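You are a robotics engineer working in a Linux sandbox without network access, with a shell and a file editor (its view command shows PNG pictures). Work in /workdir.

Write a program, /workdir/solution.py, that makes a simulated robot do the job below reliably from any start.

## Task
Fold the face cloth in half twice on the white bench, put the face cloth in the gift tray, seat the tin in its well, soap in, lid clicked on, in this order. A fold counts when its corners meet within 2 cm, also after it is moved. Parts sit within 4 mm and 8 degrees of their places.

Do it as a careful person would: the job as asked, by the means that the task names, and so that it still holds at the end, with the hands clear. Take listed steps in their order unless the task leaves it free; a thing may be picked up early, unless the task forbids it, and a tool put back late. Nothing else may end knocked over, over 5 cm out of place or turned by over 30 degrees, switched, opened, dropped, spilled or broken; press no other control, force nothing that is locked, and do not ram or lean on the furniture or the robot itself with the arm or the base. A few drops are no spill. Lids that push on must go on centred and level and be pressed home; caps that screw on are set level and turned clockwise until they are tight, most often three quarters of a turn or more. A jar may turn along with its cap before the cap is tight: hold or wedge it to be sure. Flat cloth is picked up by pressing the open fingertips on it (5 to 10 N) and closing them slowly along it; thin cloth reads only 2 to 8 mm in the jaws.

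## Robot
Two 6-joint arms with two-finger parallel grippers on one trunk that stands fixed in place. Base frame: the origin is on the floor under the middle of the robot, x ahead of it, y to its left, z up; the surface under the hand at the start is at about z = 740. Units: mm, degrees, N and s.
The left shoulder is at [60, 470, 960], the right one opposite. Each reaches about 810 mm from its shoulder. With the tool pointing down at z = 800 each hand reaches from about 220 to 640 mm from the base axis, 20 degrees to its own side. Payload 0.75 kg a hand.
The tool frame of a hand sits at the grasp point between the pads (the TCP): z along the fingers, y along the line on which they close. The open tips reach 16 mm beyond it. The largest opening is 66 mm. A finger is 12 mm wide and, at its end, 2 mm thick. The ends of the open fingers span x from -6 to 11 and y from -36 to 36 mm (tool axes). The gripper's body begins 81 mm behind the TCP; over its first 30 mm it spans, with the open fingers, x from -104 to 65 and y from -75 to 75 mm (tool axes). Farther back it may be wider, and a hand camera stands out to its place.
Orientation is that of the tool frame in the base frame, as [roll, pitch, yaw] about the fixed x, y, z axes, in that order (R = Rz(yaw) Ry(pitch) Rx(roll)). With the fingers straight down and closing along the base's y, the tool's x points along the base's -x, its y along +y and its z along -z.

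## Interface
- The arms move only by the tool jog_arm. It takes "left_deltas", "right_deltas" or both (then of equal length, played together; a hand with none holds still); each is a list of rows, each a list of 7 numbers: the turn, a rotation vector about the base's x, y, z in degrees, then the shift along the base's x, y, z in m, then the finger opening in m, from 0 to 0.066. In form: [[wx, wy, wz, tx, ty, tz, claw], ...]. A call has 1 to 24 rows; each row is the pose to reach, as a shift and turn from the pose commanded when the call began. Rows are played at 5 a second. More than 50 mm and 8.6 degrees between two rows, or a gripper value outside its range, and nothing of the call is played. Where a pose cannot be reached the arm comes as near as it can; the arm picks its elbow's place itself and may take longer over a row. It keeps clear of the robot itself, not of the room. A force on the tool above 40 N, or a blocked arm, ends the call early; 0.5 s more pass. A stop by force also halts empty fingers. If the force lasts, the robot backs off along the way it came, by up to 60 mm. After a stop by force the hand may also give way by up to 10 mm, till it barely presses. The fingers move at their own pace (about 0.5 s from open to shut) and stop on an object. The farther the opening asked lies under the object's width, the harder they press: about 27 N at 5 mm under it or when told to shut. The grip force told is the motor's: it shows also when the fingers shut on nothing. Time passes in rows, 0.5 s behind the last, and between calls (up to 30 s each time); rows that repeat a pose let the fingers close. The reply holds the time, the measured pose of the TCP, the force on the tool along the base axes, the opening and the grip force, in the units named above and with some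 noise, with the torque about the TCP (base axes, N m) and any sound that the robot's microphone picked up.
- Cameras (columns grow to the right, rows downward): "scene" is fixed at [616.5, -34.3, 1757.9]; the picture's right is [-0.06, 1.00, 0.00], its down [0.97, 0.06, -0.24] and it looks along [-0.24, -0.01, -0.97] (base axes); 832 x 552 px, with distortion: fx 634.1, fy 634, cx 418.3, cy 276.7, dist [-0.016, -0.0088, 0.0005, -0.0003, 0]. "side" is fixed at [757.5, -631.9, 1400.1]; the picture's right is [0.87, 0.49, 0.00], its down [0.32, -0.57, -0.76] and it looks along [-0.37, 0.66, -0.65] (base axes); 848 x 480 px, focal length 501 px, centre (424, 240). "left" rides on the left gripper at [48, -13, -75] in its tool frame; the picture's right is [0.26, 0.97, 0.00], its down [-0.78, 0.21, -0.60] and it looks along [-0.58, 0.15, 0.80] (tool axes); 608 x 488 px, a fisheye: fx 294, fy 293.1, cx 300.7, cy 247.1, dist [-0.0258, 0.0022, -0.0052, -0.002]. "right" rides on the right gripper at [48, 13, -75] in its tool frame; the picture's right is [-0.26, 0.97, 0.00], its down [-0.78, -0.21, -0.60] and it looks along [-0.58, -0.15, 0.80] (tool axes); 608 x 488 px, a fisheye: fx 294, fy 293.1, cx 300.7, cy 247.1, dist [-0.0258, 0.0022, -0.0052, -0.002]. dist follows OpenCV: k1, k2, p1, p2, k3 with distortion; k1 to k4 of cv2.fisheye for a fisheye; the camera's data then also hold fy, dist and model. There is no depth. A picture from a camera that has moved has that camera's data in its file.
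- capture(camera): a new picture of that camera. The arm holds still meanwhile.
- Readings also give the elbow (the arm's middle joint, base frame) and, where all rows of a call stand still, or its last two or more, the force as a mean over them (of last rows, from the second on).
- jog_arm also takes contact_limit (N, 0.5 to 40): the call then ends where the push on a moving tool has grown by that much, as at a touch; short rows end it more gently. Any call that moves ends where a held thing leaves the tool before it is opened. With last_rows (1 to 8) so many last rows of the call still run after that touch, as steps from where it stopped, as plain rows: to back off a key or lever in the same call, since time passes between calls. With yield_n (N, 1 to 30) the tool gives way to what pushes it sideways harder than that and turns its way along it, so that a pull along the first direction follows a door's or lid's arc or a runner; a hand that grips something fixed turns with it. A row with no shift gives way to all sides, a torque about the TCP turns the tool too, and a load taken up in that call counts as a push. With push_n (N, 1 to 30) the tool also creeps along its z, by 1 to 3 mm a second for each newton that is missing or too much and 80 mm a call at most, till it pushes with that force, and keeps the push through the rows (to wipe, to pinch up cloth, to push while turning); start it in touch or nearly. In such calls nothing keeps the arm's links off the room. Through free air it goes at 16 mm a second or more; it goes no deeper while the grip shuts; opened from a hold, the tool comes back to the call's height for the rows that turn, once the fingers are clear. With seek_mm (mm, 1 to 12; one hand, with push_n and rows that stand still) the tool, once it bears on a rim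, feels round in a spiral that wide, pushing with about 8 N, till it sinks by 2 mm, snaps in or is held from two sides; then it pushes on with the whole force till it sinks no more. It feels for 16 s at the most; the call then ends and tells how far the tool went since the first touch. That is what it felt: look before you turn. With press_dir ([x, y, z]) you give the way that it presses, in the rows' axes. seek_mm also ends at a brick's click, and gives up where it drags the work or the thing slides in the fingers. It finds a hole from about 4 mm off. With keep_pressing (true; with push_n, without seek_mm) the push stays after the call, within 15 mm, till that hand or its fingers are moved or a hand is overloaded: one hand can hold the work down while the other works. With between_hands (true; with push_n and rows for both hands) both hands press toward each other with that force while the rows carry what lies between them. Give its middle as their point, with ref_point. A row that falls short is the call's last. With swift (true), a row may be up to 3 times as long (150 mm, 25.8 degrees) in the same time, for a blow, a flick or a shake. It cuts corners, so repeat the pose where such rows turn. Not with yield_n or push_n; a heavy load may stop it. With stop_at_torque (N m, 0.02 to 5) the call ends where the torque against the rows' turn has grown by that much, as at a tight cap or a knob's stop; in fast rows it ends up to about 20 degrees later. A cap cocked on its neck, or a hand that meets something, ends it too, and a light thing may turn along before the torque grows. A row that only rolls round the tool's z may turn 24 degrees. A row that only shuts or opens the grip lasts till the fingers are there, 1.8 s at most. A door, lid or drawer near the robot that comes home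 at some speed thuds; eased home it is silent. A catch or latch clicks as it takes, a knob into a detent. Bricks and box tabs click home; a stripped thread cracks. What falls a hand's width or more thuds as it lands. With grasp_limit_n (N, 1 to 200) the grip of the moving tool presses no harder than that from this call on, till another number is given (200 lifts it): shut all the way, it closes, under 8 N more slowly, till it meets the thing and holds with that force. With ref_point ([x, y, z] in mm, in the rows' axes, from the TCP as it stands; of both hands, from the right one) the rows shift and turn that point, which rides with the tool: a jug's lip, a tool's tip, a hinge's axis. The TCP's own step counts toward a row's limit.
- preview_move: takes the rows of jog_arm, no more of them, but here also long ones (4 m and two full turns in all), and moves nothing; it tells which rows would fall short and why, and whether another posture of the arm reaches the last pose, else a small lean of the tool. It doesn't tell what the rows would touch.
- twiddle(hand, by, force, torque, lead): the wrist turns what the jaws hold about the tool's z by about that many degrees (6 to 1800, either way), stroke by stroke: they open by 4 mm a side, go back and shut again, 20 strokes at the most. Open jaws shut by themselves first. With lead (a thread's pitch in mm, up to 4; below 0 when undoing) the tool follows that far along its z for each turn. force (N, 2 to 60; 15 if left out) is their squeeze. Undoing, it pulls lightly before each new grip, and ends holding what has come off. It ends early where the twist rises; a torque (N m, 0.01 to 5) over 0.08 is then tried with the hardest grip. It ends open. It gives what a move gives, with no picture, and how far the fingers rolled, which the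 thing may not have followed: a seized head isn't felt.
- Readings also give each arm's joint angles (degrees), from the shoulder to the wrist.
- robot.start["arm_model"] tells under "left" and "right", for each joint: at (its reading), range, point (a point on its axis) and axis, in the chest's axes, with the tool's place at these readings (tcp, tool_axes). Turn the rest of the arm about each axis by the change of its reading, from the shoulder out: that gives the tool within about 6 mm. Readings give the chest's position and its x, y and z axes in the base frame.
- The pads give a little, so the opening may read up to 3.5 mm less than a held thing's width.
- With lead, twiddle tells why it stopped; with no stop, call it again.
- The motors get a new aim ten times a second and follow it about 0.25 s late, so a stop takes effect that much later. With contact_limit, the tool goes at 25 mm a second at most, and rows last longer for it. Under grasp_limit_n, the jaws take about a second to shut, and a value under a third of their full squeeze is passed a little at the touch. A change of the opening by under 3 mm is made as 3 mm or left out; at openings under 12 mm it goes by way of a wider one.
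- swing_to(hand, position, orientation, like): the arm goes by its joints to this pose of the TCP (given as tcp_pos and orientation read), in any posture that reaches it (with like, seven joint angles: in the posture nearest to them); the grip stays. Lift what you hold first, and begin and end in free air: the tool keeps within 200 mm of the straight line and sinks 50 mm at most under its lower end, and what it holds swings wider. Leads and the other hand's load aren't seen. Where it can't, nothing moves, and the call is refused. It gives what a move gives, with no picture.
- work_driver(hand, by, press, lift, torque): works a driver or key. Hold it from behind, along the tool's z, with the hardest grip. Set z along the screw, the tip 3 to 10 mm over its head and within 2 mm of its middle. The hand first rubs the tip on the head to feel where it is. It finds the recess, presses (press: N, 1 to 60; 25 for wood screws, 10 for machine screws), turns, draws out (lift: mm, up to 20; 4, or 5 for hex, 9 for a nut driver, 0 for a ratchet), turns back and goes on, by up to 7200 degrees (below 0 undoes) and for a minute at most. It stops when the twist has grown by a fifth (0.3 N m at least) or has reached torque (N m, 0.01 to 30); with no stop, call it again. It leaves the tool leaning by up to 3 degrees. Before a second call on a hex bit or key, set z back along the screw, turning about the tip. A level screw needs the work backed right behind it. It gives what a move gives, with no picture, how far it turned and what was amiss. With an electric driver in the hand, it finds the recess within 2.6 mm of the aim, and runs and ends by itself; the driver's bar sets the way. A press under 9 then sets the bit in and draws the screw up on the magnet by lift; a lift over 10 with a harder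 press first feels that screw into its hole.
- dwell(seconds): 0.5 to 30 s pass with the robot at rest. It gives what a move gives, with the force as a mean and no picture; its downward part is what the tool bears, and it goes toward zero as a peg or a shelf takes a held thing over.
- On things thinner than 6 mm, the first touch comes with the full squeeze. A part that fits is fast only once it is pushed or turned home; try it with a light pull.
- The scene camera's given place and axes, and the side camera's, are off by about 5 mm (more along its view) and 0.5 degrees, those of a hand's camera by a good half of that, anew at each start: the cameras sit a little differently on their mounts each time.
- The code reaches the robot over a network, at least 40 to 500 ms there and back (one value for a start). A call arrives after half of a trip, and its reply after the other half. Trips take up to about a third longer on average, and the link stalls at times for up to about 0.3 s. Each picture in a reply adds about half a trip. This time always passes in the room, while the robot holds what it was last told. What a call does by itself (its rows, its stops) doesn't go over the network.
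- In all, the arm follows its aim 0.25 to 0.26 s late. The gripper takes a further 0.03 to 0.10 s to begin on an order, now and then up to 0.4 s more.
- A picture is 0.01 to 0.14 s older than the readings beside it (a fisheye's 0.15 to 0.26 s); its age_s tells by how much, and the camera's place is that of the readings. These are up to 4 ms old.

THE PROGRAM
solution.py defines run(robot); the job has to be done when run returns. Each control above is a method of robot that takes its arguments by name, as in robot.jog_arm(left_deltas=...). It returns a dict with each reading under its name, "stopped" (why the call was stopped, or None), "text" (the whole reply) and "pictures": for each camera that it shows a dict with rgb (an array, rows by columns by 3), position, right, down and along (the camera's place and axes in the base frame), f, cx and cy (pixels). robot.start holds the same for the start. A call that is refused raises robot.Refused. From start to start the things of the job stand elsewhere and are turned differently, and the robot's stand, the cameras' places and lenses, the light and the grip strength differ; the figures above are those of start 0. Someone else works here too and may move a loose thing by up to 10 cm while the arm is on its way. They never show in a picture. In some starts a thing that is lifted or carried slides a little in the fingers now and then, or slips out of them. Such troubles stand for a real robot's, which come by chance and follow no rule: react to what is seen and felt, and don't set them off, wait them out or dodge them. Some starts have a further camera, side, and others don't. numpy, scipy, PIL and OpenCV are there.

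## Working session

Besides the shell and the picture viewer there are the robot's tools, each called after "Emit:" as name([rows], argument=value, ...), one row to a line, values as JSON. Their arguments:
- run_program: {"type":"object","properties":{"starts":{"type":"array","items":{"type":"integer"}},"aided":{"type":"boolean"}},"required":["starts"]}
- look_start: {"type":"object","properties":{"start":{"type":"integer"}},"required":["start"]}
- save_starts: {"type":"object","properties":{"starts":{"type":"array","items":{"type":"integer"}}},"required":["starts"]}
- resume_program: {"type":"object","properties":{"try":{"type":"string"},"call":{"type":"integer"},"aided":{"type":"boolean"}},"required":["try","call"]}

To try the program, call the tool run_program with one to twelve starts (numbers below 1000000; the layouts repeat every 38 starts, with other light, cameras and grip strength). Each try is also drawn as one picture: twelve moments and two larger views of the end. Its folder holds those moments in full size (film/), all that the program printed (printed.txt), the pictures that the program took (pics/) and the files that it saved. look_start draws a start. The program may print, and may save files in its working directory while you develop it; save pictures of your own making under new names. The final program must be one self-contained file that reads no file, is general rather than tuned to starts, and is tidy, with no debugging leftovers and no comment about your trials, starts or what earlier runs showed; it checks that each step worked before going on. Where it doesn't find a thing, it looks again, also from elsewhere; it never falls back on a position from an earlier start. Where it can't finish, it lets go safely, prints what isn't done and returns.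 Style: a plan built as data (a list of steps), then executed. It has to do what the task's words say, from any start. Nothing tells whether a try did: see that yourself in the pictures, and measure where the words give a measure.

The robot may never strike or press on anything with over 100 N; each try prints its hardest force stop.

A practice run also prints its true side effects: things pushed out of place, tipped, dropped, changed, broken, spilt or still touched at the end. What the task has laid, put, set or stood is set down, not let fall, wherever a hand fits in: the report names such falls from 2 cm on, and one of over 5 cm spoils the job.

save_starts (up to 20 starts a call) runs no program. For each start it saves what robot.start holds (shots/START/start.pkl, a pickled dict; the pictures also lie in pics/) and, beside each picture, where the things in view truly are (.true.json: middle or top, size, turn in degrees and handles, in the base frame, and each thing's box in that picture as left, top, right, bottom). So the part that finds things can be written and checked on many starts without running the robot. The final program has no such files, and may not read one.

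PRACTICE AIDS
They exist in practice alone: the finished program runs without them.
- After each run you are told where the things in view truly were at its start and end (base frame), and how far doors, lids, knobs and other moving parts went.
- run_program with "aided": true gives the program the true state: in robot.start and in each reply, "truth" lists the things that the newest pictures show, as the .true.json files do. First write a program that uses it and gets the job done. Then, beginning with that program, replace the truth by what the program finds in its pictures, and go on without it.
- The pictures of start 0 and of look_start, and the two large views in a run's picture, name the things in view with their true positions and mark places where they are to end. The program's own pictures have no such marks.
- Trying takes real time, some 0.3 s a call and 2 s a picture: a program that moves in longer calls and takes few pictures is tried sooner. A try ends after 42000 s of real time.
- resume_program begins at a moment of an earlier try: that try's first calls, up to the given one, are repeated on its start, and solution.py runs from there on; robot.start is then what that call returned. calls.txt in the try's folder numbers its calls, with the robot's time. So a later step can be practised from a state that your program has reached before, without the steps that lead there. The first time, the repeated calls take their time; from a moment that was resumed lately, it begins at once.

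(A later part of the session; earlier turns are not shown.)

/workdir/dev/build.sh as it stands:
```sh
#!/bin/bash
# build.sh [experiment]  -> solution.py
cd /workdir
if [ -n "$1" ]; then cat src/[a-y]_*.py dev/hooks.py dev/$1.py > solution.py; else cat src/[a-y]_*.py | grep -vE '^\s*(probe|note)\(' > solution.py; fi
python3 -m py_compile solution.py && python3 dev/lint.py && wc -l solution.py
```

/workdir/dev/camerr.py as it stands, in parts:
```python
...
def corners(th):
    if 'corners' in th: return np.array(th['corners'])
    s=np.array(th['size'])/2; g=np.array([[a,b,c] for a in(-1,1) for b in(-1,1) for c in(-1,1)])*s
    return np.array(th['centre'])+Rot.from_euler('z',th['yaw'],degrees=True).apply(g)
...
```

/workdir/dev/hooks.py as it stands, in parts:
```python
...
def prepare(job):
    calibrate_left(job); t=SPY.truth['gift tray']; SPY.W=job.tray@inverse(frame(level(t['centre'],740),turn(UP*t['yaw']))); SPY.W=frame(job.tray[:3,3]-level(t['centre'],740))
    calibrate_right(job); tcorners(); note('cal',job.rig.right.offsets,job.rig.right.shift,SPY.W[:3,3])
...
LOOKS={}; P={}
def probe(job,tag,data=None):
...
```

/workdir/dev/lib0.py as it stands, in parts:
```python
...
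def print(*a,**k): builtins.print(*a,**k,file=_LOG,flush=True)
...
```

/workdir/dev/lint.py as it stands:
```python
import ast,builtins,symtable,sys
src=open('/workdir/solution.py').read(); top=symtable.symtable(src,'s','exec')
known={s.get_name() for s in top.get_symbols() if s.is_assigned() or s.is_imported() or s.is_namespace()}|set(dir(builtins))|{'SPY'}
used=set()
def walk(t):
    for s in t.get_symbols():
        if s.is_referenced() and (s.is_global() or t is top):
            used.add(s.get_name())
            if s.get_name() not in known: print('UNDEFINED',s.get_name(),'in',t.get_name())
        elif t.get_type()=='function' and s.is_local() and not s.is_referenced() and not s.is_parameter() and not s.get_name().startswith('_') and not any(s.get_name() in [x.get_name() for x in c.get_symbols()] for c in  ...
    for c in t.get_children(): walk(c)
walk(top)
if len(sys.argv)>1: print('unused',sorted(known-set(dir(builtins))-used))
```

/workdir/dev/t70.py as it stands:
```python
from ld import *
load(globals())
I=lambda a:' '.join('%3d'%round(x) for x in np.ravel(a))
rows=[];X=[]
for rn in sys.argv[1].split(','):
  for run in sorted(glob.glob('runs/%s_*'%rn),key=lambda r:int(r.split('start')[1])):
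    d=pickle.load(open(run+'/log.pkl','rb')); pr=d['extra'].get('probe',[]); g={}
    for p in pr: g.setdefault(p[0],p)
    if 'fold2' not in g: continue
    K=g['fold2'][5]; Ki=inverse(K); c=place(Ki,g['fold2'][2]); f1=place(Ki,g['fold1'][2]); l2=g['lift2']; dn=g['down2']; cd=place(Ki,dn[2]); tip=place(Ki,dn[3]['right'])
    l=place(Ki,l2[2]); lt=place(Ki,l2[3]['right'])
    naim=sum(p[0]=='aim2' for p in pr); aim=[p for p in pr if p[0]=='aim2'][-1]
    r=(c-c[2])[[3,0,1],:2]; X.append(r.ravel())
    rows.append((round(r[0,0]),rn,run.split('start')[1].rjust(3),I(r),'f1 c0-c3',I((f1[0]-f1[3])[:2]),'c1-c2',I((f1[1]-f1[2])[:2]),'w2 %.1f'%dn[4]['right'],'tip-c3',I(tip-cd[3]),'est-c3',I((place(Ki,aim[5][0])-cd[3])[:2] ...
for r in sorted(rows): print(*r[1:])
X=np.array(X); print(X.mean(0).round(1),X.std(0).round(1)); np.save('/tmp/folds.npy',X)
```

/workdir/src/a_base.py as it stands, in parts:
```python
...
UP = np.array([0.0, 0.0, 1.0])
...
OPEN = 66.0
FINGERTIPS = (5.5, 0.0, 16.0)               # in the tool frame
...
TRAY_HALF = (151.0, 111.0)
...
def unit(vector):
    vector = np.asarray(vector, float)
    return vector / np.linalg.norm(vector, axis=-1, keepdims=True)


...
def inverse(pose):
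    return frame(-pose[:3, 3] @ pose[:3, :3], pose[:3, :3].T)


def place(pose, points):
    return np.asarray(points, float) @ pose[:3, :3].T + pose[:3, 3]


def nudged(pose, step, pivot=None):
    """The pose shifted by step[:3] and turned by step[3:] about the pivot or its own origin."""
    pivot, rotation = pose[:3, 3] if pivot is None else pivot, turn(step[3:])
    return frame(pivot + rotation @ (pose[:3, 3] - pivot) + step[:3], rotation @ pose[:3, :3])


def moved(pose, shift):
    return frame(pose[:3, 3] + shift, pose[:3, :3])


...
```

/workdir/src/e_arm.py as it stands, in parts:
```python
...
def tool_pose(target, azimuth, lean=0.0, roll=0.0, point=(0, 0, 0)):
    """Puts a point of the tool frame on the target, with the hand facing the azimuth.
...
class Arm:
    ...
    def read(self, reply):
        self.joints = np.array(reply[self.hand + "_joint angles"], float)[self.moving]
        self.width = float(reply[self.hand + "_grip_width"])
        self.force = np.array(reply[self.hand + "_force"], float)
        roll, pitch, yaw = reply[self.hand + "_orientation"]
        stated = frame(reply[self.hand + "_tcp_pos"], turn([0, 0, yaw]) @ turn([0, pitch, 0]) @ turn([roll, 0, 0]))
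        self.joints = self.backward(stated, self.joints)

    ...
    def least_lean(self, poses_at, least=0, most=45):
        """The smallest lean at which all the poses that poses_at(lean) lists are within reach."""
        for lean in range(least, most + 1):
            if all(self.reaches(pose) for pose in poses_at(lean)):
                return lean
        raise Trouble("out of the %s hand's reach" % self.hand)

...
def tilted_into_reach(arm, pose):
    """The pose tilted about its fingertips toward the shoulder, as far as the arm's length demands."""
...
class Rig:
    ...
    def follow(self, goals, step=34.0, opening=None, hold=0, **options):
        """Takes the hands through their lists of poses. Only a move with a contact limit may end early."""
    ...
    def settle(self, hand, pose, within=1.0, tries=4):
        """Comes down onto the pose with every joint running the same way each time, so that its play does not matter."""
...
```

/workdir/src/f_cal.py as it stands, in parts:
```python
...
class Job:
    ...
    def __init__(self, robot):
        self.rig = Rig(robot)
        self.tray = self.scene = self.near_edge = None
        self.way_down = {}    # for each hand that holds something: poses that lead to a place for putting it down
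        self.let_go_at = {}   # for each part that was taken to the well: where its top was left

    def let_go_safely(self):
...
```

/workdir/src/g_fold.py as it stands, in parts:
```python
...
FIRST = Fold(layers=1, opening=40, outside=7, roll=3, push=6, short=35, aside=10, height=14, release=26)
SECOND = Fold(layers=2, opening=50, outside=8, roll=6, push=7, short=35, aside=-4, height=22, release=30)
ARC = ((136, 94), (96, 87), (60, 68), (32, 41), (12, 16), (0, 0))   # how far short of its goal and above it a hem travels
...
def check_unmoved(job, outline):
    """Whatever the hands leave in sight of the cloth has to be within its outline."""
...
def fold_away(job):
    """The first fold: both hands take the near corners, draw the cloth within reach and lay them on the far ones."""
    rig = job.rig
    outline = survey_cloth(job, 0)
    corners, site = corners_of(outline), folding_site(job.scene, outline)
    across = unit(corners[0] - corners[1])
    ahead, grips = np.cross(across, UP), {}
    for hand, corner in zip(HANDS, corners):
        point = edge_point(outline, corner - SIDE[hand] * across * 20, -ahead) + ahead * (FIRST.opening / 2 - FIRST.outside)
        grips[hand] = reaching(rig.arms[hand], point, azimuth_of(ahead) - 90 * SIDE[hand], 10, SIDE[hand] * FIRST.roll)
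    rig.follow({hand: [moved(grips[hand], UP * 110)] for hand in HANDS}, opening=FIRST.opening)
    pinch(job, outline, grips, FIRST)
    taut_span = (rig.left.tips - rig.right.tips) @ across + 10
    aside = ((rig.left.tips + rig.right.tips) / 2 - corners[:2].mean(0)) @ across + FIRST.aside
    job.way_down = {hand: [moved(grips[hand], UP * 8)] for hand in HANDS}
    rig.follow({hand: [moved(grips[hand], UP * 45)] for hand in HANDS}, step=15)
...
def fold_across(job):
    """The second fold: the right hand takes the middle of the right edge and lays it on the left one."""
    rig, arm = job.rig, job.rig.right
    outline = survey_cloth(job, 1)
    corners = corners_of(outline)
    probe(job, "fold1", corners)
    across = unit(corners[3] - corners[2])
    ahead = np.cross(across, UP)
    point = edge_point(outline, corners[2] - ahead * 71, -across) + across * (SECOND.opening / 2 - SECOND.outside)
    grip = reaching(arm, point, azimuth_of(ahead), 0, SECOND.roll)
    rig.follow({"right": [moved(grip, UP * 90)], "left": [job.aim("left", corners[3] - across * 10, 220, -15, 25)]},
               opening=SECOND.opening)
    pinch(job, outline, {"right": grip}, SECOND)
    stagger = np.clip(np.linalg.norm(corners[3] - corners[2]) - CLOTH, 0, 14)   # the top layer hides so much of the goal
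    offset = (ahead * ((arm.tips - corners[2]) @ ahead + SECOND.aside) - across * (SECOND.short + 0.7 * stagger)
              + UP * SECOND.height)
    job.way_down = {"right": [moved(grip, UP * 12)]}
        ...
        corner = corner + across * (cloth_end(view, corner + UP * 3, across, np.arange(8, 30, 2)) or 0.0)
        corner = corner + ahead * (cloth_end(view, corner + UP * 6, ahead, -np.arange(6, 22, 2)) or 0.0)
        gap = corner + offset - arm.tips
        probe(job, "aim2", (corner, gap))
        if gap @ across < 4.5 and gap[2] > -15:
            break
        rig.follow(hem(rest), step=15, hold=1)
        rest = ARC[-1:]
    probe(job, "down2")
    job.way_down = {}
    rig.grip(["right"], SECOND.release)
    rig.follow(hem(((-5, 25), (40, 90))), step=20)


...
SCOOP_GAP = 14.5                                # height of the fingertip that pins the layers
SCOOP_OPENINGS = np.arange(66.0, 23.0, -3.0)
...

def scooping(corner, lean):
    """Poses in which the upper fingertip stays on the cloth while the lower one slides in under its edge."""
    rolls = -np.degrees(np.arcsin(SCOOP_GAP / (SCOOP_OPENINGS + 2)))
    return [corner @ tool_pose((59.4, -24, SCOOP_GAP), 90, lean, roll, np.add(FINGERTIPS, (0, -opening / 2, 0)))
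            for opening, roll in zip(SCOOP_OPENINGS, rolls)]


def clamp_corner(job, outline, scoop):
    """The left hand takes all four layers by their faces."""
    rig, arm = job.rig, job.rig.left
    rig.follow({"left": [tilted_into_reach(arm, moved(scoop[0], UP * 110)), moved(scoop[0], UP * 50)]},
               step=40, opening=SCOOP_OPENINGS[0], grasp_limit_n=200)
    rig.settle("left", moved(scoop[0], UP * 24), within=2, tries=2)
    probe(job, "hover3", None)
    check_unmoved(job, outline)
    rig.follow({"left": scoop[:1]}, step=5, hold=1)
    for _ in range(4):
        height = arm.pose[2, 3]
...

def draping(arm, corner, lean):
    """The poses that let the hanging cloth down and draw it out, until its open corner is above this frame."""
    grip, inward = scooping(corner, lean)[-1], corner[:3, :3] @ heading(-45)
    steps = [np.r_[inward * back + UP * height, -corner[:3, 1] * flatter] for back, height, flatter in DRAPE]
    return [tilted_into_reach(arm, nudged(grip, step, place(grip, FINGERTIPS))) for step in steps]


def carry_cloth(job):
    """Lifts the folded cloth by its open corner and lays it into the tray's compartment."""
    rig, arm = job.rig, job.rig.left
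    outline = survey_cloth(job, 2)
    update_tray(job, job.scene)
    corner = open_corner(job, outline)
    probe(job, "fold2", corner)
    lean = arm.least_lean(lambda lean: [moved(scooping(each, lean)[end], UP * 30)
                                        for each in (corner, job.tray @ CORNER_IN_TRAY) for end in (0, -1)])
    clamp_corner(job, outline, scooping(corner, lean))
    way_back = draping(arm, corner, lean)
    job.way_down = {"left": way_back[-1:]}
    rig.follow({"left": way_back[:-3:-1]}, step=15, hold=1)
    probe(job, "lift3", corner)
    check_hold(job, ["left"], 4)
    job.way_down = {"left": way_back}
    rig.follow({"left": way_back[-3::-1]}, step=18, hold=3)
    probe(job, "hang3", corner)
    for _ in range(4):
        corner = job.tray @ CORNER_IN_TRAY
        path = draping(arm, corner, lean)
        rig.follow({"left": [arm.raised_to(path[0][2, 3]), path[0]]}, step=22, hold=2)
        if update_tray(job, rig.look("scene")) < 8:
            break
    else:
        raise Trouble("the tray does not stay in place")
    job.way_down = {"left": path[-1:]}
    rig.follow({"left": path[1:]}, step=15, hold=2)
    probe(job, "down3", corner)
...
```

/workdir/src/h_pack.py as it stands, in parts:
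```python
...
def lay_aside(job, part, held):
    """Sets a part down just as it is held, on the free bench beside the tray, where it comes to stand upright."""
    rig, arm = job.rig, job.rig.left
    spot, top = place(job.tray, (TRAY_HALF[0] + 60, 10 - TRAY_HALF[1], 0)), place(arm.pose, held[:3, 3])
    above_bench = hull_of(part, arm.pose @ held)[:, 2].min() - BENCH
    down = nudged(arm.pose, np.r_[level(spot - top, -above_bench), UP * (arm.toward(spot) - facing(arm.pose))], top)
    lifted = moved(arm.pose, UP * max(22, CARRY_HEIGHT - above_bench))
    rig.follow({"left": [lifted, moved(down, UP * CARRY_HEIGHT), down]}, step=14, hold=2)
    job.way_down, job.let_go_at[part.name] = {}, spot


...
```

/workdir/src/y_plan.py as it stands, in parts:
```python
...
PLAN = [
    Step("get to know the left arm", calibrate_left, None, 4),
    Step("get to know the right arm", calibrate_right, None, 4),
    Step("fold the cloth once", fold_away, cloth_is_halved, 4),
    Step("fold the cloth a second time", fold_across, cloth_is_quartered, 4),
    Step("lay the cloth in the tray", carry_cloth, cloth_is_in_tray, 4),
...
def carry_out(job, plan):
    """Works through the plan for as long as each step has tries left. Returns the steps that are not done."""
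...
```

```bash
cd /workdir; cp src/g_fold.py dev/g_fold_041.py; python3 - <<'E'
import re
p='src/g_fold.py'; s=open(p).read()
def rep(a,b):
    global s
    assert s.count(a)==1,(a,s.count(a)); s=s.replace(a,b)
rep("push=7, short=35, aside=-4,","push=7, short=29, aside=-8,")
rep("corners[2] - ahead * 71, -across)","corners[2] - ahead * 77, -across)")
rep("""    across = unit(corners[0] - corners[1])
    ahead, grips = np.cross(across, UP), {}
""","""    job.free_spot = site + (-60, -70, 0)
    across = unit(corners[0] - corners[1])
    ahead, grips = np.cross(across, UP), {}
""")
rep("""    probe(job, "down2")
    job.way_down = {}
""","""    probe(job, "down2")
    job.way_down, job.bottom_corner = {}, corner
""")
rep('''def scooping(corner, lean):
    """Poses in which the upper fingertip stays on the cloth while the lower one slides in under its edge."""
    rolls = -np.degrees(np.arcsin(SCOOP_GAP / (SCOOP_OPENINGS + 2)))
    return [corner @ tool_pose((59.4, -24, SCOOP_GAP), 90, lean, roll, np.add(FINGERTIPS, (0, -opening / 2, 0)))
            for opening, roll in zip(SCOOP_OPENINGS, rolls)]


def clamp_corner(job, outline, scoop):
    """The left hand takes all four layers by their faces."""
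    rig, arm = job.rig, job.rig.left
    rig.follow({"left": [tilted_into_reach(arm, moved(scoop[0], UP * 110)), moved(scoop[0], UP * 50)]},
               step=40, opening=SCOOP_OPENINGS[0], grasp_limit_n=200)
    rig.settle("left", moved(scoop[0], UP * 24), within=2, tries=2)
    probe(job, "hover3", None)
    check_unmoved(job, outline)
    rig.follow({"left": scoop[:1]}, step=5, hold=1)
''','''def scooping(corner, inset, lean):
    """Poses in which the upper fingertip stays on the cloth while the lower one slides in under its edge."""
    rolls = -np.degrees(np.arcsin(SCOOP_GAP / (SCOOP_OPENINGS + 2)))
    return [corner @ tool_pose((59.4 + inset, -24, SCOOP_GAP), 90, lean, roll, np.add(FINGERTIPS, (0, -opening / 2, 0)))
            for opening, roll in zip(SCOOP_OPENINGS, rolls)]


def clamp_corner(job, outline, corner, inset, lean):
    """The left hand takes all four layers by their faces, after pushing back those that overhang by the inset."""
    rig, arm, scoop = job.rig, job.rig.left, scooping(corner, inset, lean)
    inside = nudged(scoop[0], np.r_[UP * 3, corner[:3, 1] * -8], place(scoop[0], np.add(FINGERTIPS, (0, OPEN / 2, 0))))
    outside = moved(inside, corner[:3, 0] * -inset)
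    rig.follow({"left": [tilted_into_reach(arm, moved(outside, UP * 110)), moved(outside, UP * 50)]},
               step=40, opening=SCOOP_OPENINGS[0], grasp_limit_n=200)
    rig.settle("left", moved(outside, UP * 21), within=2, tries=2)
    probe(job, "hover3", None)
    check_unmoved(job, outline)
    rig.follow({"left": [outside, outside, inside, scoop[0]]}, step=5, hold=1)
''')
rep("def draping(arm, corner, lean):","def draping(arm, corner, inset, lean):")
rep("grip, inward = scooping(corner, lean)[-1]","grip, inward = scooping(corner, inset, lean)[-1]")
rep("""    lean = arm.least_lean(lambda lean: [moved(scooping(each, lean)[end], UP * 30)
""","""    inset = np.clip(place(inverse(corner), job.bottom_corner)[0] - 4.5, 0, 16)   # the bottom layer may end short of the others
    lean = arm.least_lean(lambda lean: [moved(scooping(each, inset, lean)[end], UP * 30)
""")
rep("""    clamp_corner(job, outline, scooping(corner, lean))
    way_back = draping(arm, corner, lean)
""","""    clamp_corner(job, outline, corner, inset, lean)
    way_back = draping(arm, corner, inset, lean)
""")
rep("path = draping(arm, corner, lean)","path = draping(arm, corner, inset, lean)")
open(p,'w').write(s)
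p='src/f_cal.py'; s=open(p).read()
rep("""        self.tray = self.scene = self.near_edge = None
""","""        self.tray = self.scene = self.near_edge = None
        self.free_spot = None       # a place on the bench that is clear once the cloth has gone
        self.bottom_corner = None   # where the lowest of the folded cloth's four corners lies
""")
rep("self.way_down = {}    #","self.way_down = {}          #")
rep("self.let_go_at = {}   #","self.let_go_at = {}         #")
open(p,'w').write(s)
p='src/h_pack.py'; s=open(p).read()
rep("spot, top = place(job.tray, (TRAY_HALF[0] + 60, 10 - TRAY_HALF[1], 0)), place(arm.pose, held[:3, 3])","spot, top = job.free_spot, place(arm.pose, held[:3, 3])")
rep("on the free bench beside the tray, where","on the free bench, where")
open(p,'w').write(s)
E
cat > dev/x23.py <<'E'
LOOKS.update(pinch3=['left'],down3=['left'],open3=['left'],carried=['left'],down2=['left'])
def experiment(job):
    prepare(job)
    left=carry_out(job,PLAN[2:5])
    if left: print('FAILED',left[0].name)
E
dev/build.sh && python3 dev/m11.py
```

```text
1671 solution.py
0:425,22  1:425,-42 [(49, 'left', 0, 1, -17, 14, [414.0, -93.0, 783.0])] 2:425,50  3:425,22  4:426,50  5:474,50  6:430,6  7:436,-18  8:436,14  9:425,50  10:432,6  11:426,10  12:425,50  13:425,50  14:474,86  15:425,50  16:426,22  17:425,-38 [(49, 'left', 0, 1, -18, 12, [412.0, -87.0, 786.0])] 18:488,50  19:426,-2  20:425,34  21:425,50  22:434,50  23:430,14  24:428,30  25:425,6  26:425,50  27:425,10  28:436,50  29:428,-6  30:425,50  31:425,50  32:436,50  33:425,50  34:425,10  35:478,34  36:434,14  37:440,-58 [(49, 'left', 0, 1, -14, 13, [421.0, -108.0, 785.0])] 
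```

```bash
cd /workdir; dev/build.sh x23
```

```text
1780 solution.py
```

Emit:
run_program(starts=[164,165,166,167,168,169,170,171,172,173,174,175], aided=true)

```text
start 164: the program ran to its end; ended at 162 s after 87 calls; force stops 0; side effects: none; picture: runs/042_start164/film.png
truly, at the start (base frame, mm): face cloth middle [496.0, -126.0, 743.0], its own corners [[314.0, 1.0, 743.0], [368.0, -296.0, 743.0], [668.0, -248.0, 743.0], [614.0, 49.0, 743.0]], 100% lying open; white bench top [680.0, 240.0, 740.0], turned -90.0 degrees; gift tray top [584.0, 296.0, 745.0], turned -96.0 degrees; gift tray middle [580.0, 259.0, 754.0], turned -96.0 degrees; soap tin middle [366.0, 345.0, 760.0], turned 90.0 degrees; round soap middle [366.0, 255.0, 758.0], turned 90.0 degrees; soap tin lid middle [332.0, 175.0, 752.0], turned -69.0 degrees; tin board middle [366.0, 255.0, 743.0], turned -90.0 degrees; folded yellow t-shirt middle [504.0, 606.0, 775.0], turned -89.0 degrees; folded yellow t-shirt middle [521.0, 611.0, 755.0], turned -91.0 degrees; shirt board middle [510.0, 610.0, 743.0], turned -90.0 degrees
truly, at the end (base frame, mm): face cloth middle [589.0, 275.0, 758.0], its own corners [[670.0, 333.0, 754.0], [661.0, 354.0, 748.0], [663.0, 341.0, 766.0], [674.0, 324.0, 748.0]], 28% lying open; white bench top [680.0, 240.0, 740.0], turned -90.0 degrees; gift tray top [584.0, 296.0, 745.0], turned -96.0 degrees; gift tray middle [580.0, 259.0, 754.0], turned -96.0 degrees; soap tin middle [366.0, 345.0, 760.0], turned 90.0 degrees; round soap middle [366.0, 255.0, 758.0], turned 90.0 degrees; soap tin lid middle [332.0, 175.0, 752.0], turned -69.0 degrees; folded yellow t-shirt middle [504.0, 606.0, 775.0], turned -89.0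 degrees; folded yellow t-shirt middle [521.0, 611.0, 755.0], turned -91.0 degrees; shirt board middle [510.0, 610.0, 743.0], turned -90.0 degrees; tin board middle [366.0, 255.0, 743.0], turned -90.0 degrees
f29 c32

start 165: the program ran to its end; ended at 141 s after 82 calls; force stops 0; side effects: none; picture: runs/042_start165/film.png
truly, at the start (base frame, mm): face cloth middle [450.0, -85.0, 743.0], its own corners [[250.0, 11.0, 743.0], [351.0, -274.0, 743.0], [639.0, -177.0, 743.0], [538.0, 107.0, 743.0]], 100% lying open; white bench top [630.0, 290.0, 740.0], turned -90.0 degrees; gift tray top [539.0, 345.0, 745.0], turned -96.0 degrees; gift tray middle [534.0, 308.0, 754.0], turned -96.0 degrees; soap tin middle [283.0, 389.0, 760.0], turned 67.0 degrees; round soap middle [313.0, 312.0, 758.0], turned 89.0 degrees; soap tin lid middle [292.0, 196.0, 752.0], turned 141.0 degrees; tin board middle [313.0, 312.0, 743.0], turned -91.0 degrees; folded yellow t-shirt middle [454.0, 656.0, 775.0], turned -89.0 degrees; folded yellow t-shirt middle [471.0, 661.0, 755.0], turned -91.0 degrees; shirt board middle [460.0, 660.0, 743.0], turned -90.0 degrees
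truly, at the end (base frame, mm): face cloth middle [543.0, 329.0, 760.0], its own corners [[617.0, 399.0, 752.0], [619.0, 401.0, 758.0], [625.0, 387.0, 765.0], [614.0, 391.0, 748.0]], 27% lying open; white bench top [630.0, 290.0, 740.0], turned -90.0 degrees; gift tray top [539.0, 345.0, 745.0], turned -96.0 degrees; gift tray middle [534.0, 308.0, 754.0], turned -96.0 degrees; soap tin middle [283.0, 389.0, 760.0], turned 67.0 degrees; round soap middle [313.0, 312.0, 758.0], turned 89.0 degrees; soap tin lid middle [292.0, 196.0, 752.0], turned 141.0 degrees; folded yellow t-shirt middle [454.0, 656.0, 775.0], turned -89.0 degrees; tin board middle [313.0, 312.0, 743.0], turned -91.0 degrees; folded yellow t-shirt middle [471.0, 661.0, 755.0], turned -91.0 degrees; shirt board middle [460.0, 660.0, 743.0], turned -90.0 degrees
f22 c15

start 166: the program ran to its end; ended at 168 s after 87 calls; force stops 0; side effects: none; picture: runs/042_start166/film.png
truly, at the start (base frame, mm): face cloth middle [570.0, -78.0, 743.0], its own corners [[424.0, 89.0, 743.0], [404.0, -212.0, 743.0], [707.0, -238.0, 743.0], [727.0, 63.0, 743.0]], 100% lying open; white bench top [730.0, 290.0, 740.0], turned -90.0 degrees; gift tray top [619.0, 330.0, 745.0], turned -83.0 degrees; gift tray middle [623.0, 292.0, 754.0], turned -83.0 degrees; soap tin middle [375.0, 446.0, 759.0], turned -20.0 degrees; round soap middle [416.0, 305.0, 758.0], turned 90.0 degrees; soap tin lid middle [383.0, 217.0, 752.0], turned -54.0 degrees; tin board middle [416.0, 305.0, 743.0], turned -90.0 degrees; folded yellow t-shirt middle [554.0, 656.0, 775.0], turned -89.0 degrees
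truly, at the end (base frame, mm): face cloth middle [624.0, 311.0, 759.0], its own corners [[687.0, 388.0, 761.0], [677.0, 399.0, 762.0], [679.0, 396.0, 772.0], [684.0, 376.0, 748.0]], 28% lying open; white bench top [730.0, 290.0, 740.0], turned -90.0 degrees; gift tray top [619.0, 330.0, 745.0], turned -83.0 degrees; gift tray middle [623.0, 292.0, 754.0], turned -83.0 degrees; soap tin middle [375.0, 446.0, 759.0], turned -20.0 degrees; round soap middle [416.0, 305.0, 758.0], turned 90.0 degrees; soap tin lid middle [383.0, 217.0, 752.0], turned -54.0 degrees; tin board middle [416.0, 305.0, 743.0], turned -90.0 degrees; folded yellow t-shirt middle [554.0, 656.0, 775.0], turned -89.0 degrees; folded yellow t-shirt middle [571.0, 661.0, 755.0], turned -91.0 degrees; shirt board middle [560.0, 660.0, 743.0], turned -90.0 degrees
f29 c24

start 167: the program ran to its end; ended at 141 s after 81 calls; force stops 0; side effects: none; picture: runs/042_start167/film.png
truly, at the start (base frame, mm): face cloth middle [480.0, -226.0, 743.0], its own corners [[315.0, -78.0, 743.0], [332.0, -380.0, 743.0], [636.0, -368.0, 743.0], [618.0, -66.0, 743.0]], 100% lying open; white bench top [680.0, 190.0, 740.0], turned -90.0 degrees; gift tray top [572.0, 248.0, 745.0], turned -85.0 degrees; gift tray middle [575.0, 211.0, 754.0], turned -85.0 degrees; soap tin middle [332.0, 336.0, 760.0], turned -1.0 degrees; round soap middle [349.0, 230.0, 758.0], turned 88.0 degrees; soap tin lid middle [347.0, 140.0, 752.0], turned 88.0 degrees; tin board middle [349.0, 230.0, 743.0], turned -92.0 degrees; folded yellow t-shirt middle [504.0, 556.0, 775.0], turned -89.0 degrees; folded yellow t-shirt middle [521.0, 561.0, 755.0], turned -91.0 degrees; shirt board middle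 [510.0, 560.0, 743.0], turned -90.0 degrees
truly, at the end (base frame, mm): face cloth middle [572.0, 230.0, 758.0], its own corners [[640.0, 306.0, 756.0], [620.0, 320.0, 748.0], [629.0, 310.0, 765.0], [637.0, 302.0, 748.0]], 28% lying open; white bench top [680.0, 190.0, 740.0], turned -90.0 degrees; gift tray top [572.0, 248.0, 745.0], turned -85.0 degrees; gift tray middle [575.0, 211.0, 754.0], turned -85.0 degrees; soap tin middle [332.0, 336.0, 760.0], turned -1.0 degrees; round soap middle [349.0, 230.0, 758.0], turned 88.0 degrees; soap tin lid middle [347.0, 140.0, 752.0], turned 88.0 degrees; folded yellow t-shirt middle [504.0, 556.0, 775.0], turned -89.0 degrees; folded yellow t-shirt middle [521.0, 561.0, 755.0], turned -91.0 degrees; shirt board middle [510.0, 560.0, 743.0], turned -90.0 degrees; tin board middle [349.0, 230.0, 743.0], turned -92.0 degrees
f30 c24

start 168: the program ran to its end; ended at 139 s after 97 calls; force stops 0; side effects: none; picture: runs/042_start168/film.png
truly, at the start (base frame, mm): face cloth middle [510.0, -221.0, 743.0], its own corners [[323.0, -102.0, 743.0], [389.0, -397.0, 743.0], [687.0, -335.0, 743.0], [620.0, -41.0, 743.0]], 100% lying open; white bench top [680.0, 190.0, 740.0], turned -90.0 degrees; gift tray top [579.0, 231.0, 745.0], turned -102.0 degrees; gift tray middle [572.0, 195.0, 754.0], turned -102.0 degrees; soap tin middle [366.0, 295.0, 760.0], turned 90.0 degrees; round soap middle [366.0, 205.0, 758.0], turned 90.0 degrees; soap tin lid middle [317.0, 132.0, 751.0], turned 95.0 degrees; tin board middle [366.0, 205.0, 743.0], turned -90.0 degrees; folded yellow t-shirt middle [504.0, 556.0, 775.0], turned -89.0 degrees; folded yellow t-shirt middle [521.0, 561.0, 755.0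], turned -91.0 degrees; shirt board middle [510.0, 560.0, 743.0], turned -90.0 degrees
truly, at the end (base frame, mm): face cloth middle [579.0, 211.0, 759.0], its own corners [[669.0, 258.0, 754.0], [665.0, 267.0, 754.0], [667.0, 258.0, 765.0], [662.0, 248.0, 748.0]], 28% lying open; white bench top [680.0, 190.0, 740.0], turned -90.0 degrees; gift tray top [579.0, 231.0, 745.0], turned -102.0 degrees; gift tray middle [572.0, 195.0, 754.0], turned -102.0 degrees; soap tin middle [366.0, 295.0, 760.0], turned 90.0 degrees; round soap middle [366.0, 205.0, 758.0], turned 90.0 degrees; soap tin lid middle [317.0, 132.0, 751.0], turned 95.0 degrees; folded yellow t-shirt middle [504.0, 556.0, 775.0], turned -89.0 degrees; folded yellow t-shirt middle [521.0, 561.0, 755.0], turned -91.0 degrees; shirt board middle [510.0, 560.0, 743.0], turned -90.0 degrees; tin board middle [366.0, 205.0, 743.0], turned -90.0 degrees
f22 c19

start 169: the program ran to its end; ended at 141 s after 81 calls; force stops 0; side effects: none; picture: runs/042_start169/film.png
truly, at the start (base frame, mm): face cloth middle [486.0, -248.0, 743.0], its own corners [[281.0, -165.0, 743.0], [399.0, -442.0, 743.0], [681.0, -328.0, 743.0], [562.0, -51.0, 743.0]], 100% lying open; white bench top [630.0, 140.0, 740.0], turned -90.0 degrees; gift tray top [530.0, 193.0, 745.0], turned -90.0 degrees; gift tray middle [530.0, 156.0, 754.0], turned -90.0 degrees; soap tin middle [291.0, 289.0, 760.0], turned -168.0 degrees; round soap middle [316.0, 155.0, 758.0], turned 90.0 degrees; soap tin lid middle [300.0, 79.0, 752.0], turned -33.0 degrees; tin board middle [316.0, 155.0, 743.0], turned -90.0 degrees; folded yellow t-shirt middle [454.0, 506.0, 775.0], turned -89.0 degrees; folded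 yellow t-shirt middle [471.0, 511.0, 755.0], turned -91.0 degrees; shirt board middle [460.0, 510.0, 743.0], turned -90.0 degrees
truly, at the end (base frame, mm): face cloth middle [530.0, 178.0, 760.0], its own corners [[593.0, 263.0, 753.0], [581.0, 264.0, 754.0], [586.0, 257.0, 764.0], [590.0, 249.0, 748.0]], 27% lying open; white bench top [630.0, 140.0, 740.0], turned -90.0 degrees; gift tray top [530.0, 193.0, 745.0], turned -90.0 degrees; gift tray middle [530.0, 156.0, 754.0], turned -90.0 degrees; soap tin middle [291.0, 289.0, 760.0], turned -168.0 degrees; round soap middle [316.0, 155.0, 758.0], turned 90.0 degrees; soap tin lid middle [300.0, 79.0, 752.0], turned -33.0 degrees; folded yellow t-shirt middle [454.0, 506.0, 775.0], turned -89.0 degrees; folded yellow t-shirt middle [471.0, 511.0, 755.0], turned -91.0 degrees; shirt board middle [460.0, 510.0, 743.0], turned -90.0 degrees; tin board middle [316.0, 155.0, 743.0], turned -90.0 degrees
f23 c17

start 170: the program ran to its end; ended at 133 s after 82 calls; force stops 0; side effects: none; picture: runs/042_start170/film.png
truly, at the start (base frame, mm): face cloth middle [524.0, -122.0, 743.0], its own corners [[344.0, 7.0, 743.0], [394.0, -291.0, 743.0], [694.0, -246.0, 743.0], [644.0, 51.0, 743.0]], 100% lying open; white bench top [730.0, 290.0, 740.0], turned -90.0 degrees; gift tray top [631.0, 326.0, 745.0], turned -85.0 degrees; gift tray middle [634.0, 289.0, 754.0], turned -85.0 degrees; soap tin middle [392.0, 443.0, 760.0], turned 78.0 degrees; round soap middle [410.0, 316.0, 758.0], turned 91.0 degrees; soap tin lid middle [388.0, 181.0, 751.0], turned 86.0 degrees; tin board middle [410.0, 316.0, 743.0], turned -89.0 degrees; folded yellow t-shirt middle [554.0, 656.0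, 775.0], turned -89.0 degrees
truly, at the end (base frame, mm): face cloth middle [637.0, 315.0, 758.0], its own corners [[696.0, 402.0, 751.0], [685.0, 404.0, 755.0], [694.0, 398.0, 766.0], [696.0, 391.0, 748.0]], 28% lying open; white bench top [730.0, 290.0, 740.0], turned -90.0 degrees; gift tray top [631.0, 326.0, 745.0], turned -85.0 degrees; gift tray middle [634.0, 289.0, 754.0], turned -85.0 degrees; soap tin middle [392.0, 443.0, 760.0], turned 78.0 degrees; round soap middle [410.0, 316.0, 758.0], turned 91.0 degrees; soap tin lid middle [388.0, 181.0, 751.0], turned 86.0 degrees; tin board middle [410.0, 316.0, 743.0], turned -89.0 degrees; folded yellow t-shirt middle [554.0, 656.0, 775.0], turned -89.0 degrees; folded yellow t-shirt middle [571.0, 661.0, 755.0], turned -91.0 degrees; shirt board middle [560.0, 660.0, 743.0], turned -90.0 degrees
f20 c17

start 171: the program ran to its end; ended at 138 s after 85 calls; force stops 0; side effects: none; picture: runs/042_start171/film.png
truly, at the start (base frame, mm): face cloth middle [516.0, -221.0, 743.0], its own corners [[322.0, -114.0, 743.0], [407.0, -404.0, 743.0], [700.0, -324.0, 743.0], [615.0, -34.0, 743.0]], 100% lying open; white bench top [680.0, 190.0, 740.0], turned -90.0 degrees; gift tray top [551.0, 244.0, 745.0], turned -92.0 degrees; gift tray middle [550.0, 207.0, 754.0], turned -92.0 degrees; soap tin middle [325.0, 294.0, 760.0], turned -153.0 degrees; round soap middle [359.0, 213.0, 758.0], turned 89.0 degrees; soap tin lid middle [340.0, 73.0, 752.0], turned -76.0 degrees; tin board middle [359.0, 213.0, 743.0], turned -91.0 degrees; folded yellow t-shirt middle [504.0, 556.0, 775.0], turned -89.0 degrees; folded yellow t-shirt middle [521.0, 561.0, 755.0], turned -91.0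 degrees; shirt board middle [510.0, 560.0, 743.0], turned -90.0 degrees
truly, at the end (base frame, mm): face cloth middle [552.0, 228.0, 760.0], its own corners [[632.0, 282.0, 755.0], [617.0, 308.0, 748.0], [626.0, 298.0, 763.0], [623.0, 296.0, 748.0]], 27% lying open; white bench top [680.0, 190.0, 740.0], turned -90.0 degrees; gift tray top [551.0, 244.0, 745.0], turned -92.0 degrees; gift tray middle [550.0, 207.0, 754.0], turned -92.0 degrees; soap tin middle [325.0, 294.0, 760.0], turned -153.0 degrees; round soap middle [359.0, 213.0, 758.0], turned 89.0 degrees; soap tin lid middle [340.0, 73.0, 752.0], turned -76.0 degrees; folded yellow t-shirt middle [504.0, 556.0, 775.0], turned -89.0 degrees; folded yellow t-shirt middle [521.0, 561.0, 755.0], turned -91.0 degrees; shirt board middle [510.0, 560.0, 743.0], turned -90.0 degrees; tin board middle [359.0, 213.0, 743.0], turned -91.0 degrees
f31 c30

start 172: the program ran to its end; ended at 151 s after 88 calls; force stops 0; side effects: none; picture: runs/042_start172/film.png
truly, at the start (base frame, mm): face cloth middle [559.0, -143.0, 743.0], its own corners [[406.0, 17.0, 743.0], [400.0, -285.0, 743.0], [703.0, -296.0, 743.0], [709.0, 5.0, 743.0]], 100% lying open; white bench top [680.0, 190.0, 740.0], turned -90.0 degrees; gift tray top [574.0, 228.0, 745.0], turned -74.0 degrees; gift tray middle [584.0, 192.0, 754.0], turned -74.0 degrees; soap tin middle [312.0, 326.0, 759.0], turned -169.0 degrees; round soap middle [355.0, 215.0, 758.0], turned 87.0 degrees; soap tin lid middle [351.0, 126.0, 752.0], turned 87.0 degrees; tin board middle [355.0, 215.0, 743.0], turned -93.0 degrees
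truly, at the end (base frame, mm): face cloth middle [578.0, 203.0, 761.0], its own corners [[622.0, 296.0, 749.0], [615.0, 298.0, 752.0], [613.0, 296.0, 759.0], [629.0, 276.0, 748.0]], 28% lying open; white bench top [680.0, 190.0, 740.0], turned -90.0 degrees; gift tray top [574.0, 228.0, 745.0], turned -74.0 degrees; gift tray middle [584.0, 192.0, 754.0], turned -74.0 degrees; soap tin middle [312.0, 326.0, 759.0], turned -169.0 degrees; round soap middle [355.0, 215.0, 758.0], turned 87.0 degrees; soap tin lid middle [351.0, 126.0, 752.0], turned 87.0 degrees; folded yellow t-shirt middle [504.0, 556.0, 775.0], turned -89.0 degrees; folded yellow t-shirt middle [521.0, 561.0, 755.0], turned -91.0 degrees; shirt board middle [510.0, 560.0, 743.0], turned -90.0 degrees; tin board middle [355.0, 215.0, 743.0], turned -93.0 degrees
f29 c26

start 173: the program ran to its end; ended at 176 s after 91 calls; force stops 0; side effects: none; picture: runs/042_start173/film.png
truly, at the start (base frame, mm): face cloth middle [504.0, -21.0, 743.0], its own corners [[371.0, 157.0, 743.0], [328.0, -142.0, 743.0], [628.0, -191.0, 743.0], [671.0, 108.0, 743.0]], 100% lying open; white bench top [680.0, 340.0, 740.0], turned -90.0 degrees; gift tray top [582.0, 378.0, 745.0], turned -105.0 degrees; gift tray middle [573.0, 342.0, 754.0], turned -105.0 degrees; soap tin middle [313.0, 426.0, 759.0], turned -143.0 degrees; round soap middle [361.0, 349.0, 758.0], turned 91.0 degrees; soap tin lid middle [307.0, 266.0, 751.0], turned -110.0 degrees; tin board middle [361.0, 349.0, 743.0], turned -89.0 degrees
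truly, at the end (base frame, mm): face cloth middle [589.0, 368.0, 760.0], its own corners [[673.0, 430.0, 751.0], [672.0, 432.0, 757.0], [671.0, 424.0, 767.0], [665.0, 420.0, 748.0]], 27% lying open; white bench top [680.0, 340.0, 740.0], turned -90.0 degrees; gift tray top [582.0, 378.0, 745.0], turned -105.0 degrees; gift tray middle [573.0, 342.0, 754.0], turned -105.0 degrees; soap tin middle [313.0, 426.0, 759.0], turned -143.0 degrees; round soap middle [361.0, 349.0, 758.0], turned 91.0 degrees; soap tin lid middle [307.0, 266.0, 751.0], turned -110.0 degrees; tin board middle [361.0, 349.0, 743.0], turned -89.0 degrees; folded yellow t-shirt middle [504.0, 706.0, 775.0], turned -89.0 degrees; folded yellow t-shirt middle [521.0, 711.0, 755.0], turned -91.0 degrees; shirt board middle [510.0, 710.0, 743.0], turned -90.0 degrees
f21 c13

start 174: the program ran to its end; ended at 141 s after 88 calls; force stops 0; side effects: none; picture: runs/042_start174/film.png
truly, at the start (base frame, mm): face cloth middle [517.0, -96.0, 743.0], its own corners [[343.0, 41.0, 743.0], [379.0, -259.0, 743.0], [681.0, -228.0, 743.0], [645.0, 72.0, 743.0]], 100% lying open; white bench top [680.0, 240.0, 740.0], turned -90.0 degrees; gift tray top [559.0, 285.0, 745.0], turned -95.0 degrees; gift tray middle [555.0, 247.0, 754.0], turned -95.0 degrees; soap tin middle [339.0, 369.0, 760.0], turned -118.0 degrees; round soap middle [361.0, 247.0, 758.0], turned 92.0 degrees; soap tin lid middle [337.0, 126.0, 752.0], turned 68.0 degrees; tin board middle [361.0, 247.0, 743.0], turned -88.0 degrees; folded yellow t-shirt middle [504.0, 606.0, 775.0], turned -89.0 degrees; folded yellow t-shirt middle [521.0, 611.0, 755.0], turned -91.0 degrees; shirt board middle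 [510.0, 610.0, 743.0], turned -90.0 degrees
truly, at the end (base frame, mm): face cloth middle [562.0, 270.0, 759.0], its own corners [[642.0, 339.0, 748.0], [633.0, 344.0, 752.0], [636.0, 337.0, 765.0], [635.0, 325.0, 748.0]], 27% lying open; white bench top [680.0, 240.0, 740.0], turned -90.0 degrees; gift tray top [559.0, 285.0, 745.0], turned -95.0 degrees; gift tray middle [555.0, 247.0, 754.0], turned -95.0 degrees; soap tin middle [339.0, 369.0, 760.0], turned -118.0 degrees; round soap middle [361.0, 247.0, 758.0], turned 92.0 degrees; soap tin lid middle [337.0, 126.0, 752.0], turned 68.0 degrees; folded yellow t-shirt middle [504.0, 606.0, 775.0], turned -89.0 degrees; folded yellow t-shirt middle [521.0, 611.0, 755.0], turned -91.0 degrees; shirt board middle [510.0, 610.0, 743.0], turned -90.0 degrees; tin board middle [361.0, 247.0, 743.0], turned -88.0 degrees
f23 c19

start 175: the program ran to its end; ended at 153 s after 92 calls; force stops 0; side effects: none; picture: runs/042_start175/film.png
truly, at the start (base frame, mm): face cloth middle [467.0, -146.0, 743.0], its own corners [[287.0, -17.0, 743.0], [337.0, -315.0, 743.0], [638.0, -270.0, 743.0], [587.0, 28.0, 743.0]], 100% lying open; white bench top [680.0, 190.0, 740.0], turned -90.0 degrees; gift tray top [546.0, 251.0, 745.0], turned -90.0 degrees; gift tray middle [546.0, 213.0, 754.0], turned -90.0 degrees; soap tin middle [311.0, 321.0, 758.0], turned -91.0 degrees; round soap middle [364.0, 214.0, 758.0], turned 90.0 degrees; soap tin lid middle [316.0, 144.0, 752.0], turned -168.0 degrees; tin board middle [364.0, 214.0, 743.0], turned -90.0 degrees; folded yellow t-shirt middle [504.0, 556.0, 775.0], turned -89.0 degrees; folded yellow t-shirt middle [521.0, 561.0, 755.0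], turned -91.0 degrees; shirt board middle [510.0, 560.0, 743.0], turned -90.0 degrees
truly, at the end (base frame, mm): face cloth middle [554.0, 234.0, 759.0], its own corners [[622.0, 311.0, 751.0], [618.0, 314.0, 756.0], [623.0, 302.0, 767.0], [624.0, 300.0, 748.0]], 28% lying open; white bench top [680.0, 190.0, 740.0], turned -90.0 degrees; gift tray top [546.0, 251.0, 745.0], turned -90.0 degrees; gift tray middle [546.0, 213.0, 754.0], turned -90.0 degrees; soap tin middle [311.0, 321.0, 758.0], turned -91.0 degrees; round soap middle [364.0, 214.0, 758.0], turned 90.0 degrees; soap tin lid middle [316.0, 144.0, 752.0], turned -168.0 degrees; folded yellow t-shirt middle [504.0, 556.0, 775.0], turned -89.0 degrees; folded yellow t-shirt middle [521.0, 561.0, 755.0], turned -91.0 degrees; shirt board middle [510.0, 560.0, 743.0], turned -90.0 degrees; tin board middle [364.0, 214.0, 743.0], turned -90.0 degrees
f30 c15
```

```bash
cd /workdir; python3 dev/t70.py 042; python3 dev/t84.py 042; python3 dev/t68.py 042
```

```text
042 165   8   4   5   4 -13  -5 f1 c0-c3  -6  -1 c1-c2  -6  -1 w2 6.2 tip-c3  28 -83  15 est-c3   1   1 c2-tip  10  80  26 c2end-tip -37  80 z  11  21 2
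042 167  10  14   8  16 -15  -4 f1 c0-c3  -5   2 c1-c2  -5   0 w2 5.9 tip-c3  32 -82  17 est-c3   2   6 c2-tip   1  68  30 c2end-tip -41  69 z   4  22 2
042 170  10   9   2   6  -6  -4 f1 c0-c3  -9  -2 c1-c2 -13  -1 w2 6.5 tip-c3  30 -88  17 est-c3  -7  -3 c2-tip  12  77  27 c2end-tip -40  79 z  13  21 2
042 168  11  10   4  10 -10   1 f1 c0-c3  -7   0 c1-c2  -6   6 w2 6.5 tip-c3  33 -81  15 est-c3   2   5 c2-tip  36  59  21 c2end-tip -44  71 z  11  21 2
042 174  11  10   2   9  -9  -3 f1 c0-c3 -10  -2 c1-c2 -10   5 w2 6.2 tip-c3  33 -91  14 est-c3  -3   0 c2-tip  21  41  51 c2end-tip -43  81 z  11  20 2
042 169  12  13   6  16  -8   0 f1 c0-c3  -6   2 c1-c2  -8   3 w2 6.3 tip-c3  30 -84  17 est-c3  -3   0 c2-tip  19  46  45 c2end-tip -41  70 z  12  20 2
042 164  13  13   8  15 -14   2 f1 c0-c3  -8   0 c1-c2  -9   3 w2 6.1 tip-c3  31 -85  16 est-c3   1   3 c2-tip   6  67  32 c2end-tip -43  72 z  10  21 2
042 173  13   4   5   6  -8   2 f1 c0-c3  -9   2 c1-c2 -10   5 w2 6.5 tip-c3  30 -73  14 est-c3  -4   4 c2-tip  24  62  16 c2end-tip -38  69 z  12  23 2
042 171  14  11  12   9 -12  -6 f1 c0-c3  -5  -3 c1-c2  -7  -2 w2 6.7 tip-c3  32 -85  16 est-c3   4   4 c2-tip   4  70  30 c2end-tip -46  74 z  10  20 2
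042 175  15  13   7   9 -11  -2 f1 c0-c3 -10  -6 c1-c2 -11   6 w2 6.3 tip-c3  38 -80  15 est-c3   2   8 c2-tip  20  67  15 c2end-tip -51  68 z   9  21 2
042 166  21  13  10  11  -5   0 f1 c0-c3 -14  -4 c1-c2 -17   8 w2 6.2 tip-c3  35 -85  17 est-c3  -3   1 c2-tip  31  59  21 c2end-tip -56  72 z   9  18 2
042 172  24  17  12  14  -1   3 f1 c0-c3 -13  -3 c1-c2 -14   7 w2 6.2 tip-c3  35 -83  16 est-c3  -2   2 c2-tip  26  58   9 c2end-tip -60  67 z   8  19 2
[13.5 10.8  6.7 10.4 -9.4 -1.3] [4.6 3.6 3.3 3.9 3.9 2.9]
042 173 mat  46  54  67  59 y  26  28  23  22 lo  -1   2  39   2  45   7 up  65  17  60  16 c3  32  39   6 w  13  12 dz  28 mat  42  54  55  47 y  16  21  19  20 s  21  14
042 170 mat  48  56  64  58 y  28  25  15  19 lo  -3   1  39   1  46   7 up  64  16  60  15 c3  42  48   8 w  13  12 dz  29 mat  38  49  52  45 y  18  19   8  17 s  21  17
042 166 mat  50  61  76  71 y  24  22  11  11 lo   7   3  54   4  60   9 up  73  18  76  18 c3  47  52   6 w  13  12 dz  29 mat  31  43  55  52 y  21  25  17  18 s  29  24
042 164 mat  51  56  78  64 y  20  22   9   7 lo  10   2  53   2  60   9 up  77  17  74  17 c3  49  59   7 w  12  11 dz  33 mat  31  39  59  47 y  33  28  17  21 s  29  33
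042 172 mat  51  63  77  76 y  20  17   6   3 lo   9   3  56   4  62   9 up  75  18  76  18 c3  59  62  11 w  12  10 dz  28 mat  25  46  50  49 y  17  16  10   7 s  29  26
042 174 mat  51  60  71  62 y  25  24  12  15 lo   2   1  42   2  47   6 up  68  16  63  16 c3  39  48   6 w  14  12 dz  33 mat  33  48  52  45 y  22  27  18  22 s  24  19
042 167 mat  52  54  77  62 y  21  23   3   7 lo   8   2  52   2  59   9 up  75  17  73  16 c3  54  60   9 w  12  11 dz  34 mat  41  45  60  50 y  18  21   3  11 s  31  25
042 169 mat  52  58  71  63 y  20  22   6   6 lo   5   1  47   1  54   6 up  71  16  69  16 c3  57  59   3 w  13  12 dz  38 mat  43  57  58  51 y   7  10  -2   3 s  24  17
042 171 mat  52  54  78  66 y  24  22   7  13 lo  10   1  51   1  56   5 up  76  16  72  16 c3  43  52   4 w  14  13 dz  29 mat  44  30  55  46 y  20  29  14  23 s  31  30
042 165 mat  53  56  74  61 y  28  28  20  24 lo  10   1  50   2  56   7 up  76  16  70  15 c3  49  56  10 w  12  12 dz  30 mat  47  55  57  44 y  19  21  22  30 s  23  15
042 175 mat  53  61  79  68 y  24  20   9  11 lo  11   3  53   4  60  11 up  77  18  74  18 c3  41  50   7 w  12  12 dz  32 mat  41  52  55  43 y  28  26  22  27 s  30  15
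042 168 mat  54  61  75  65 y  18  18   8   8 lo   7   5  57   6  64  13 up  73  20  78  20 c3  60  64   9 w  13  12 dz  34 mat  26  37  45  37 y  27  32  26  30 s  23  19
[] |st|lo z touch,down,open|w|before c3 c0 c1 (xy rel c2)|dx 3 0 1|dy 3 0 1|mean|z|spread
|164.0|  2  33  14| 12  11| 13  13   8  15 -14   2|  3  -1   1|  0  -7  -5| 18   2|  3   9   3  21| 29  33
|165.0|  1  30  11| 12  12|  8   4   5   4 -13  -5|-11 -16   0|-15 -13  -3|  9  -3|  3   7  13  20| 23  15
|166.0|  3  29  10| 13  12| 21  13  10  11  -5   0| -1  -1   2|-10  -4  -2| 15  -6|  3  16  17  27| 29  24
|167.0|  2  34  15| 12  11| 10  14   8  16 -15  -4| -1  -3   4| -6  -5  -4| 13 -11|  3  11   3  20| 31  25
|168.0|  5  34  15| 13  12| 11  10   4  10 -10   1|  0  -4   2|-13  -8  -5| 25   3|  3   9   9  20| 23  19
|169.0|  1  38  17| 13  12| 12  13   6  16  -8   0| -4 -12   1| -9  -9  -5|  2 -20|  3   8   9  19| 24  17
|170.0|  1  29   9| 13  12| 10   9   2   6  -6  -4| -3  -6  -1| -7  -4  -5|  1  -9|  3   6  10  21| 21  17
|171.0|  1  29  10| 14  13| 14  11  12   9 -12  -6|-12   4   2|-14  -3  -3| 14  -4|  3  10   3  18| 31  30
|172.0|  3  28   8| 12  10| 24  17  12  14  -1   3| -1 -10   0| -7  -5  -1| 19 -15|  3   4   7  14| 29  26
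|173.0|  2  28   9| 13  12| 13   4   5   6  -8   2| -8 -11   0| -9  -6  -3| -1  -4|  3   6  12  22| 21  14
|174.0|  1  33  14| 14  12| 11  10   2   9  -9  -3|  1  -5   2|-10  -3  -1|  8  -4|  3   3   7  20| 24  19
|175.0|  3  32  12| 12  12| 15  13   7   9 -11  -2|-13 -16  -1|-12 -10  -3| 12   1|  3   6  11  22| 30  15
```

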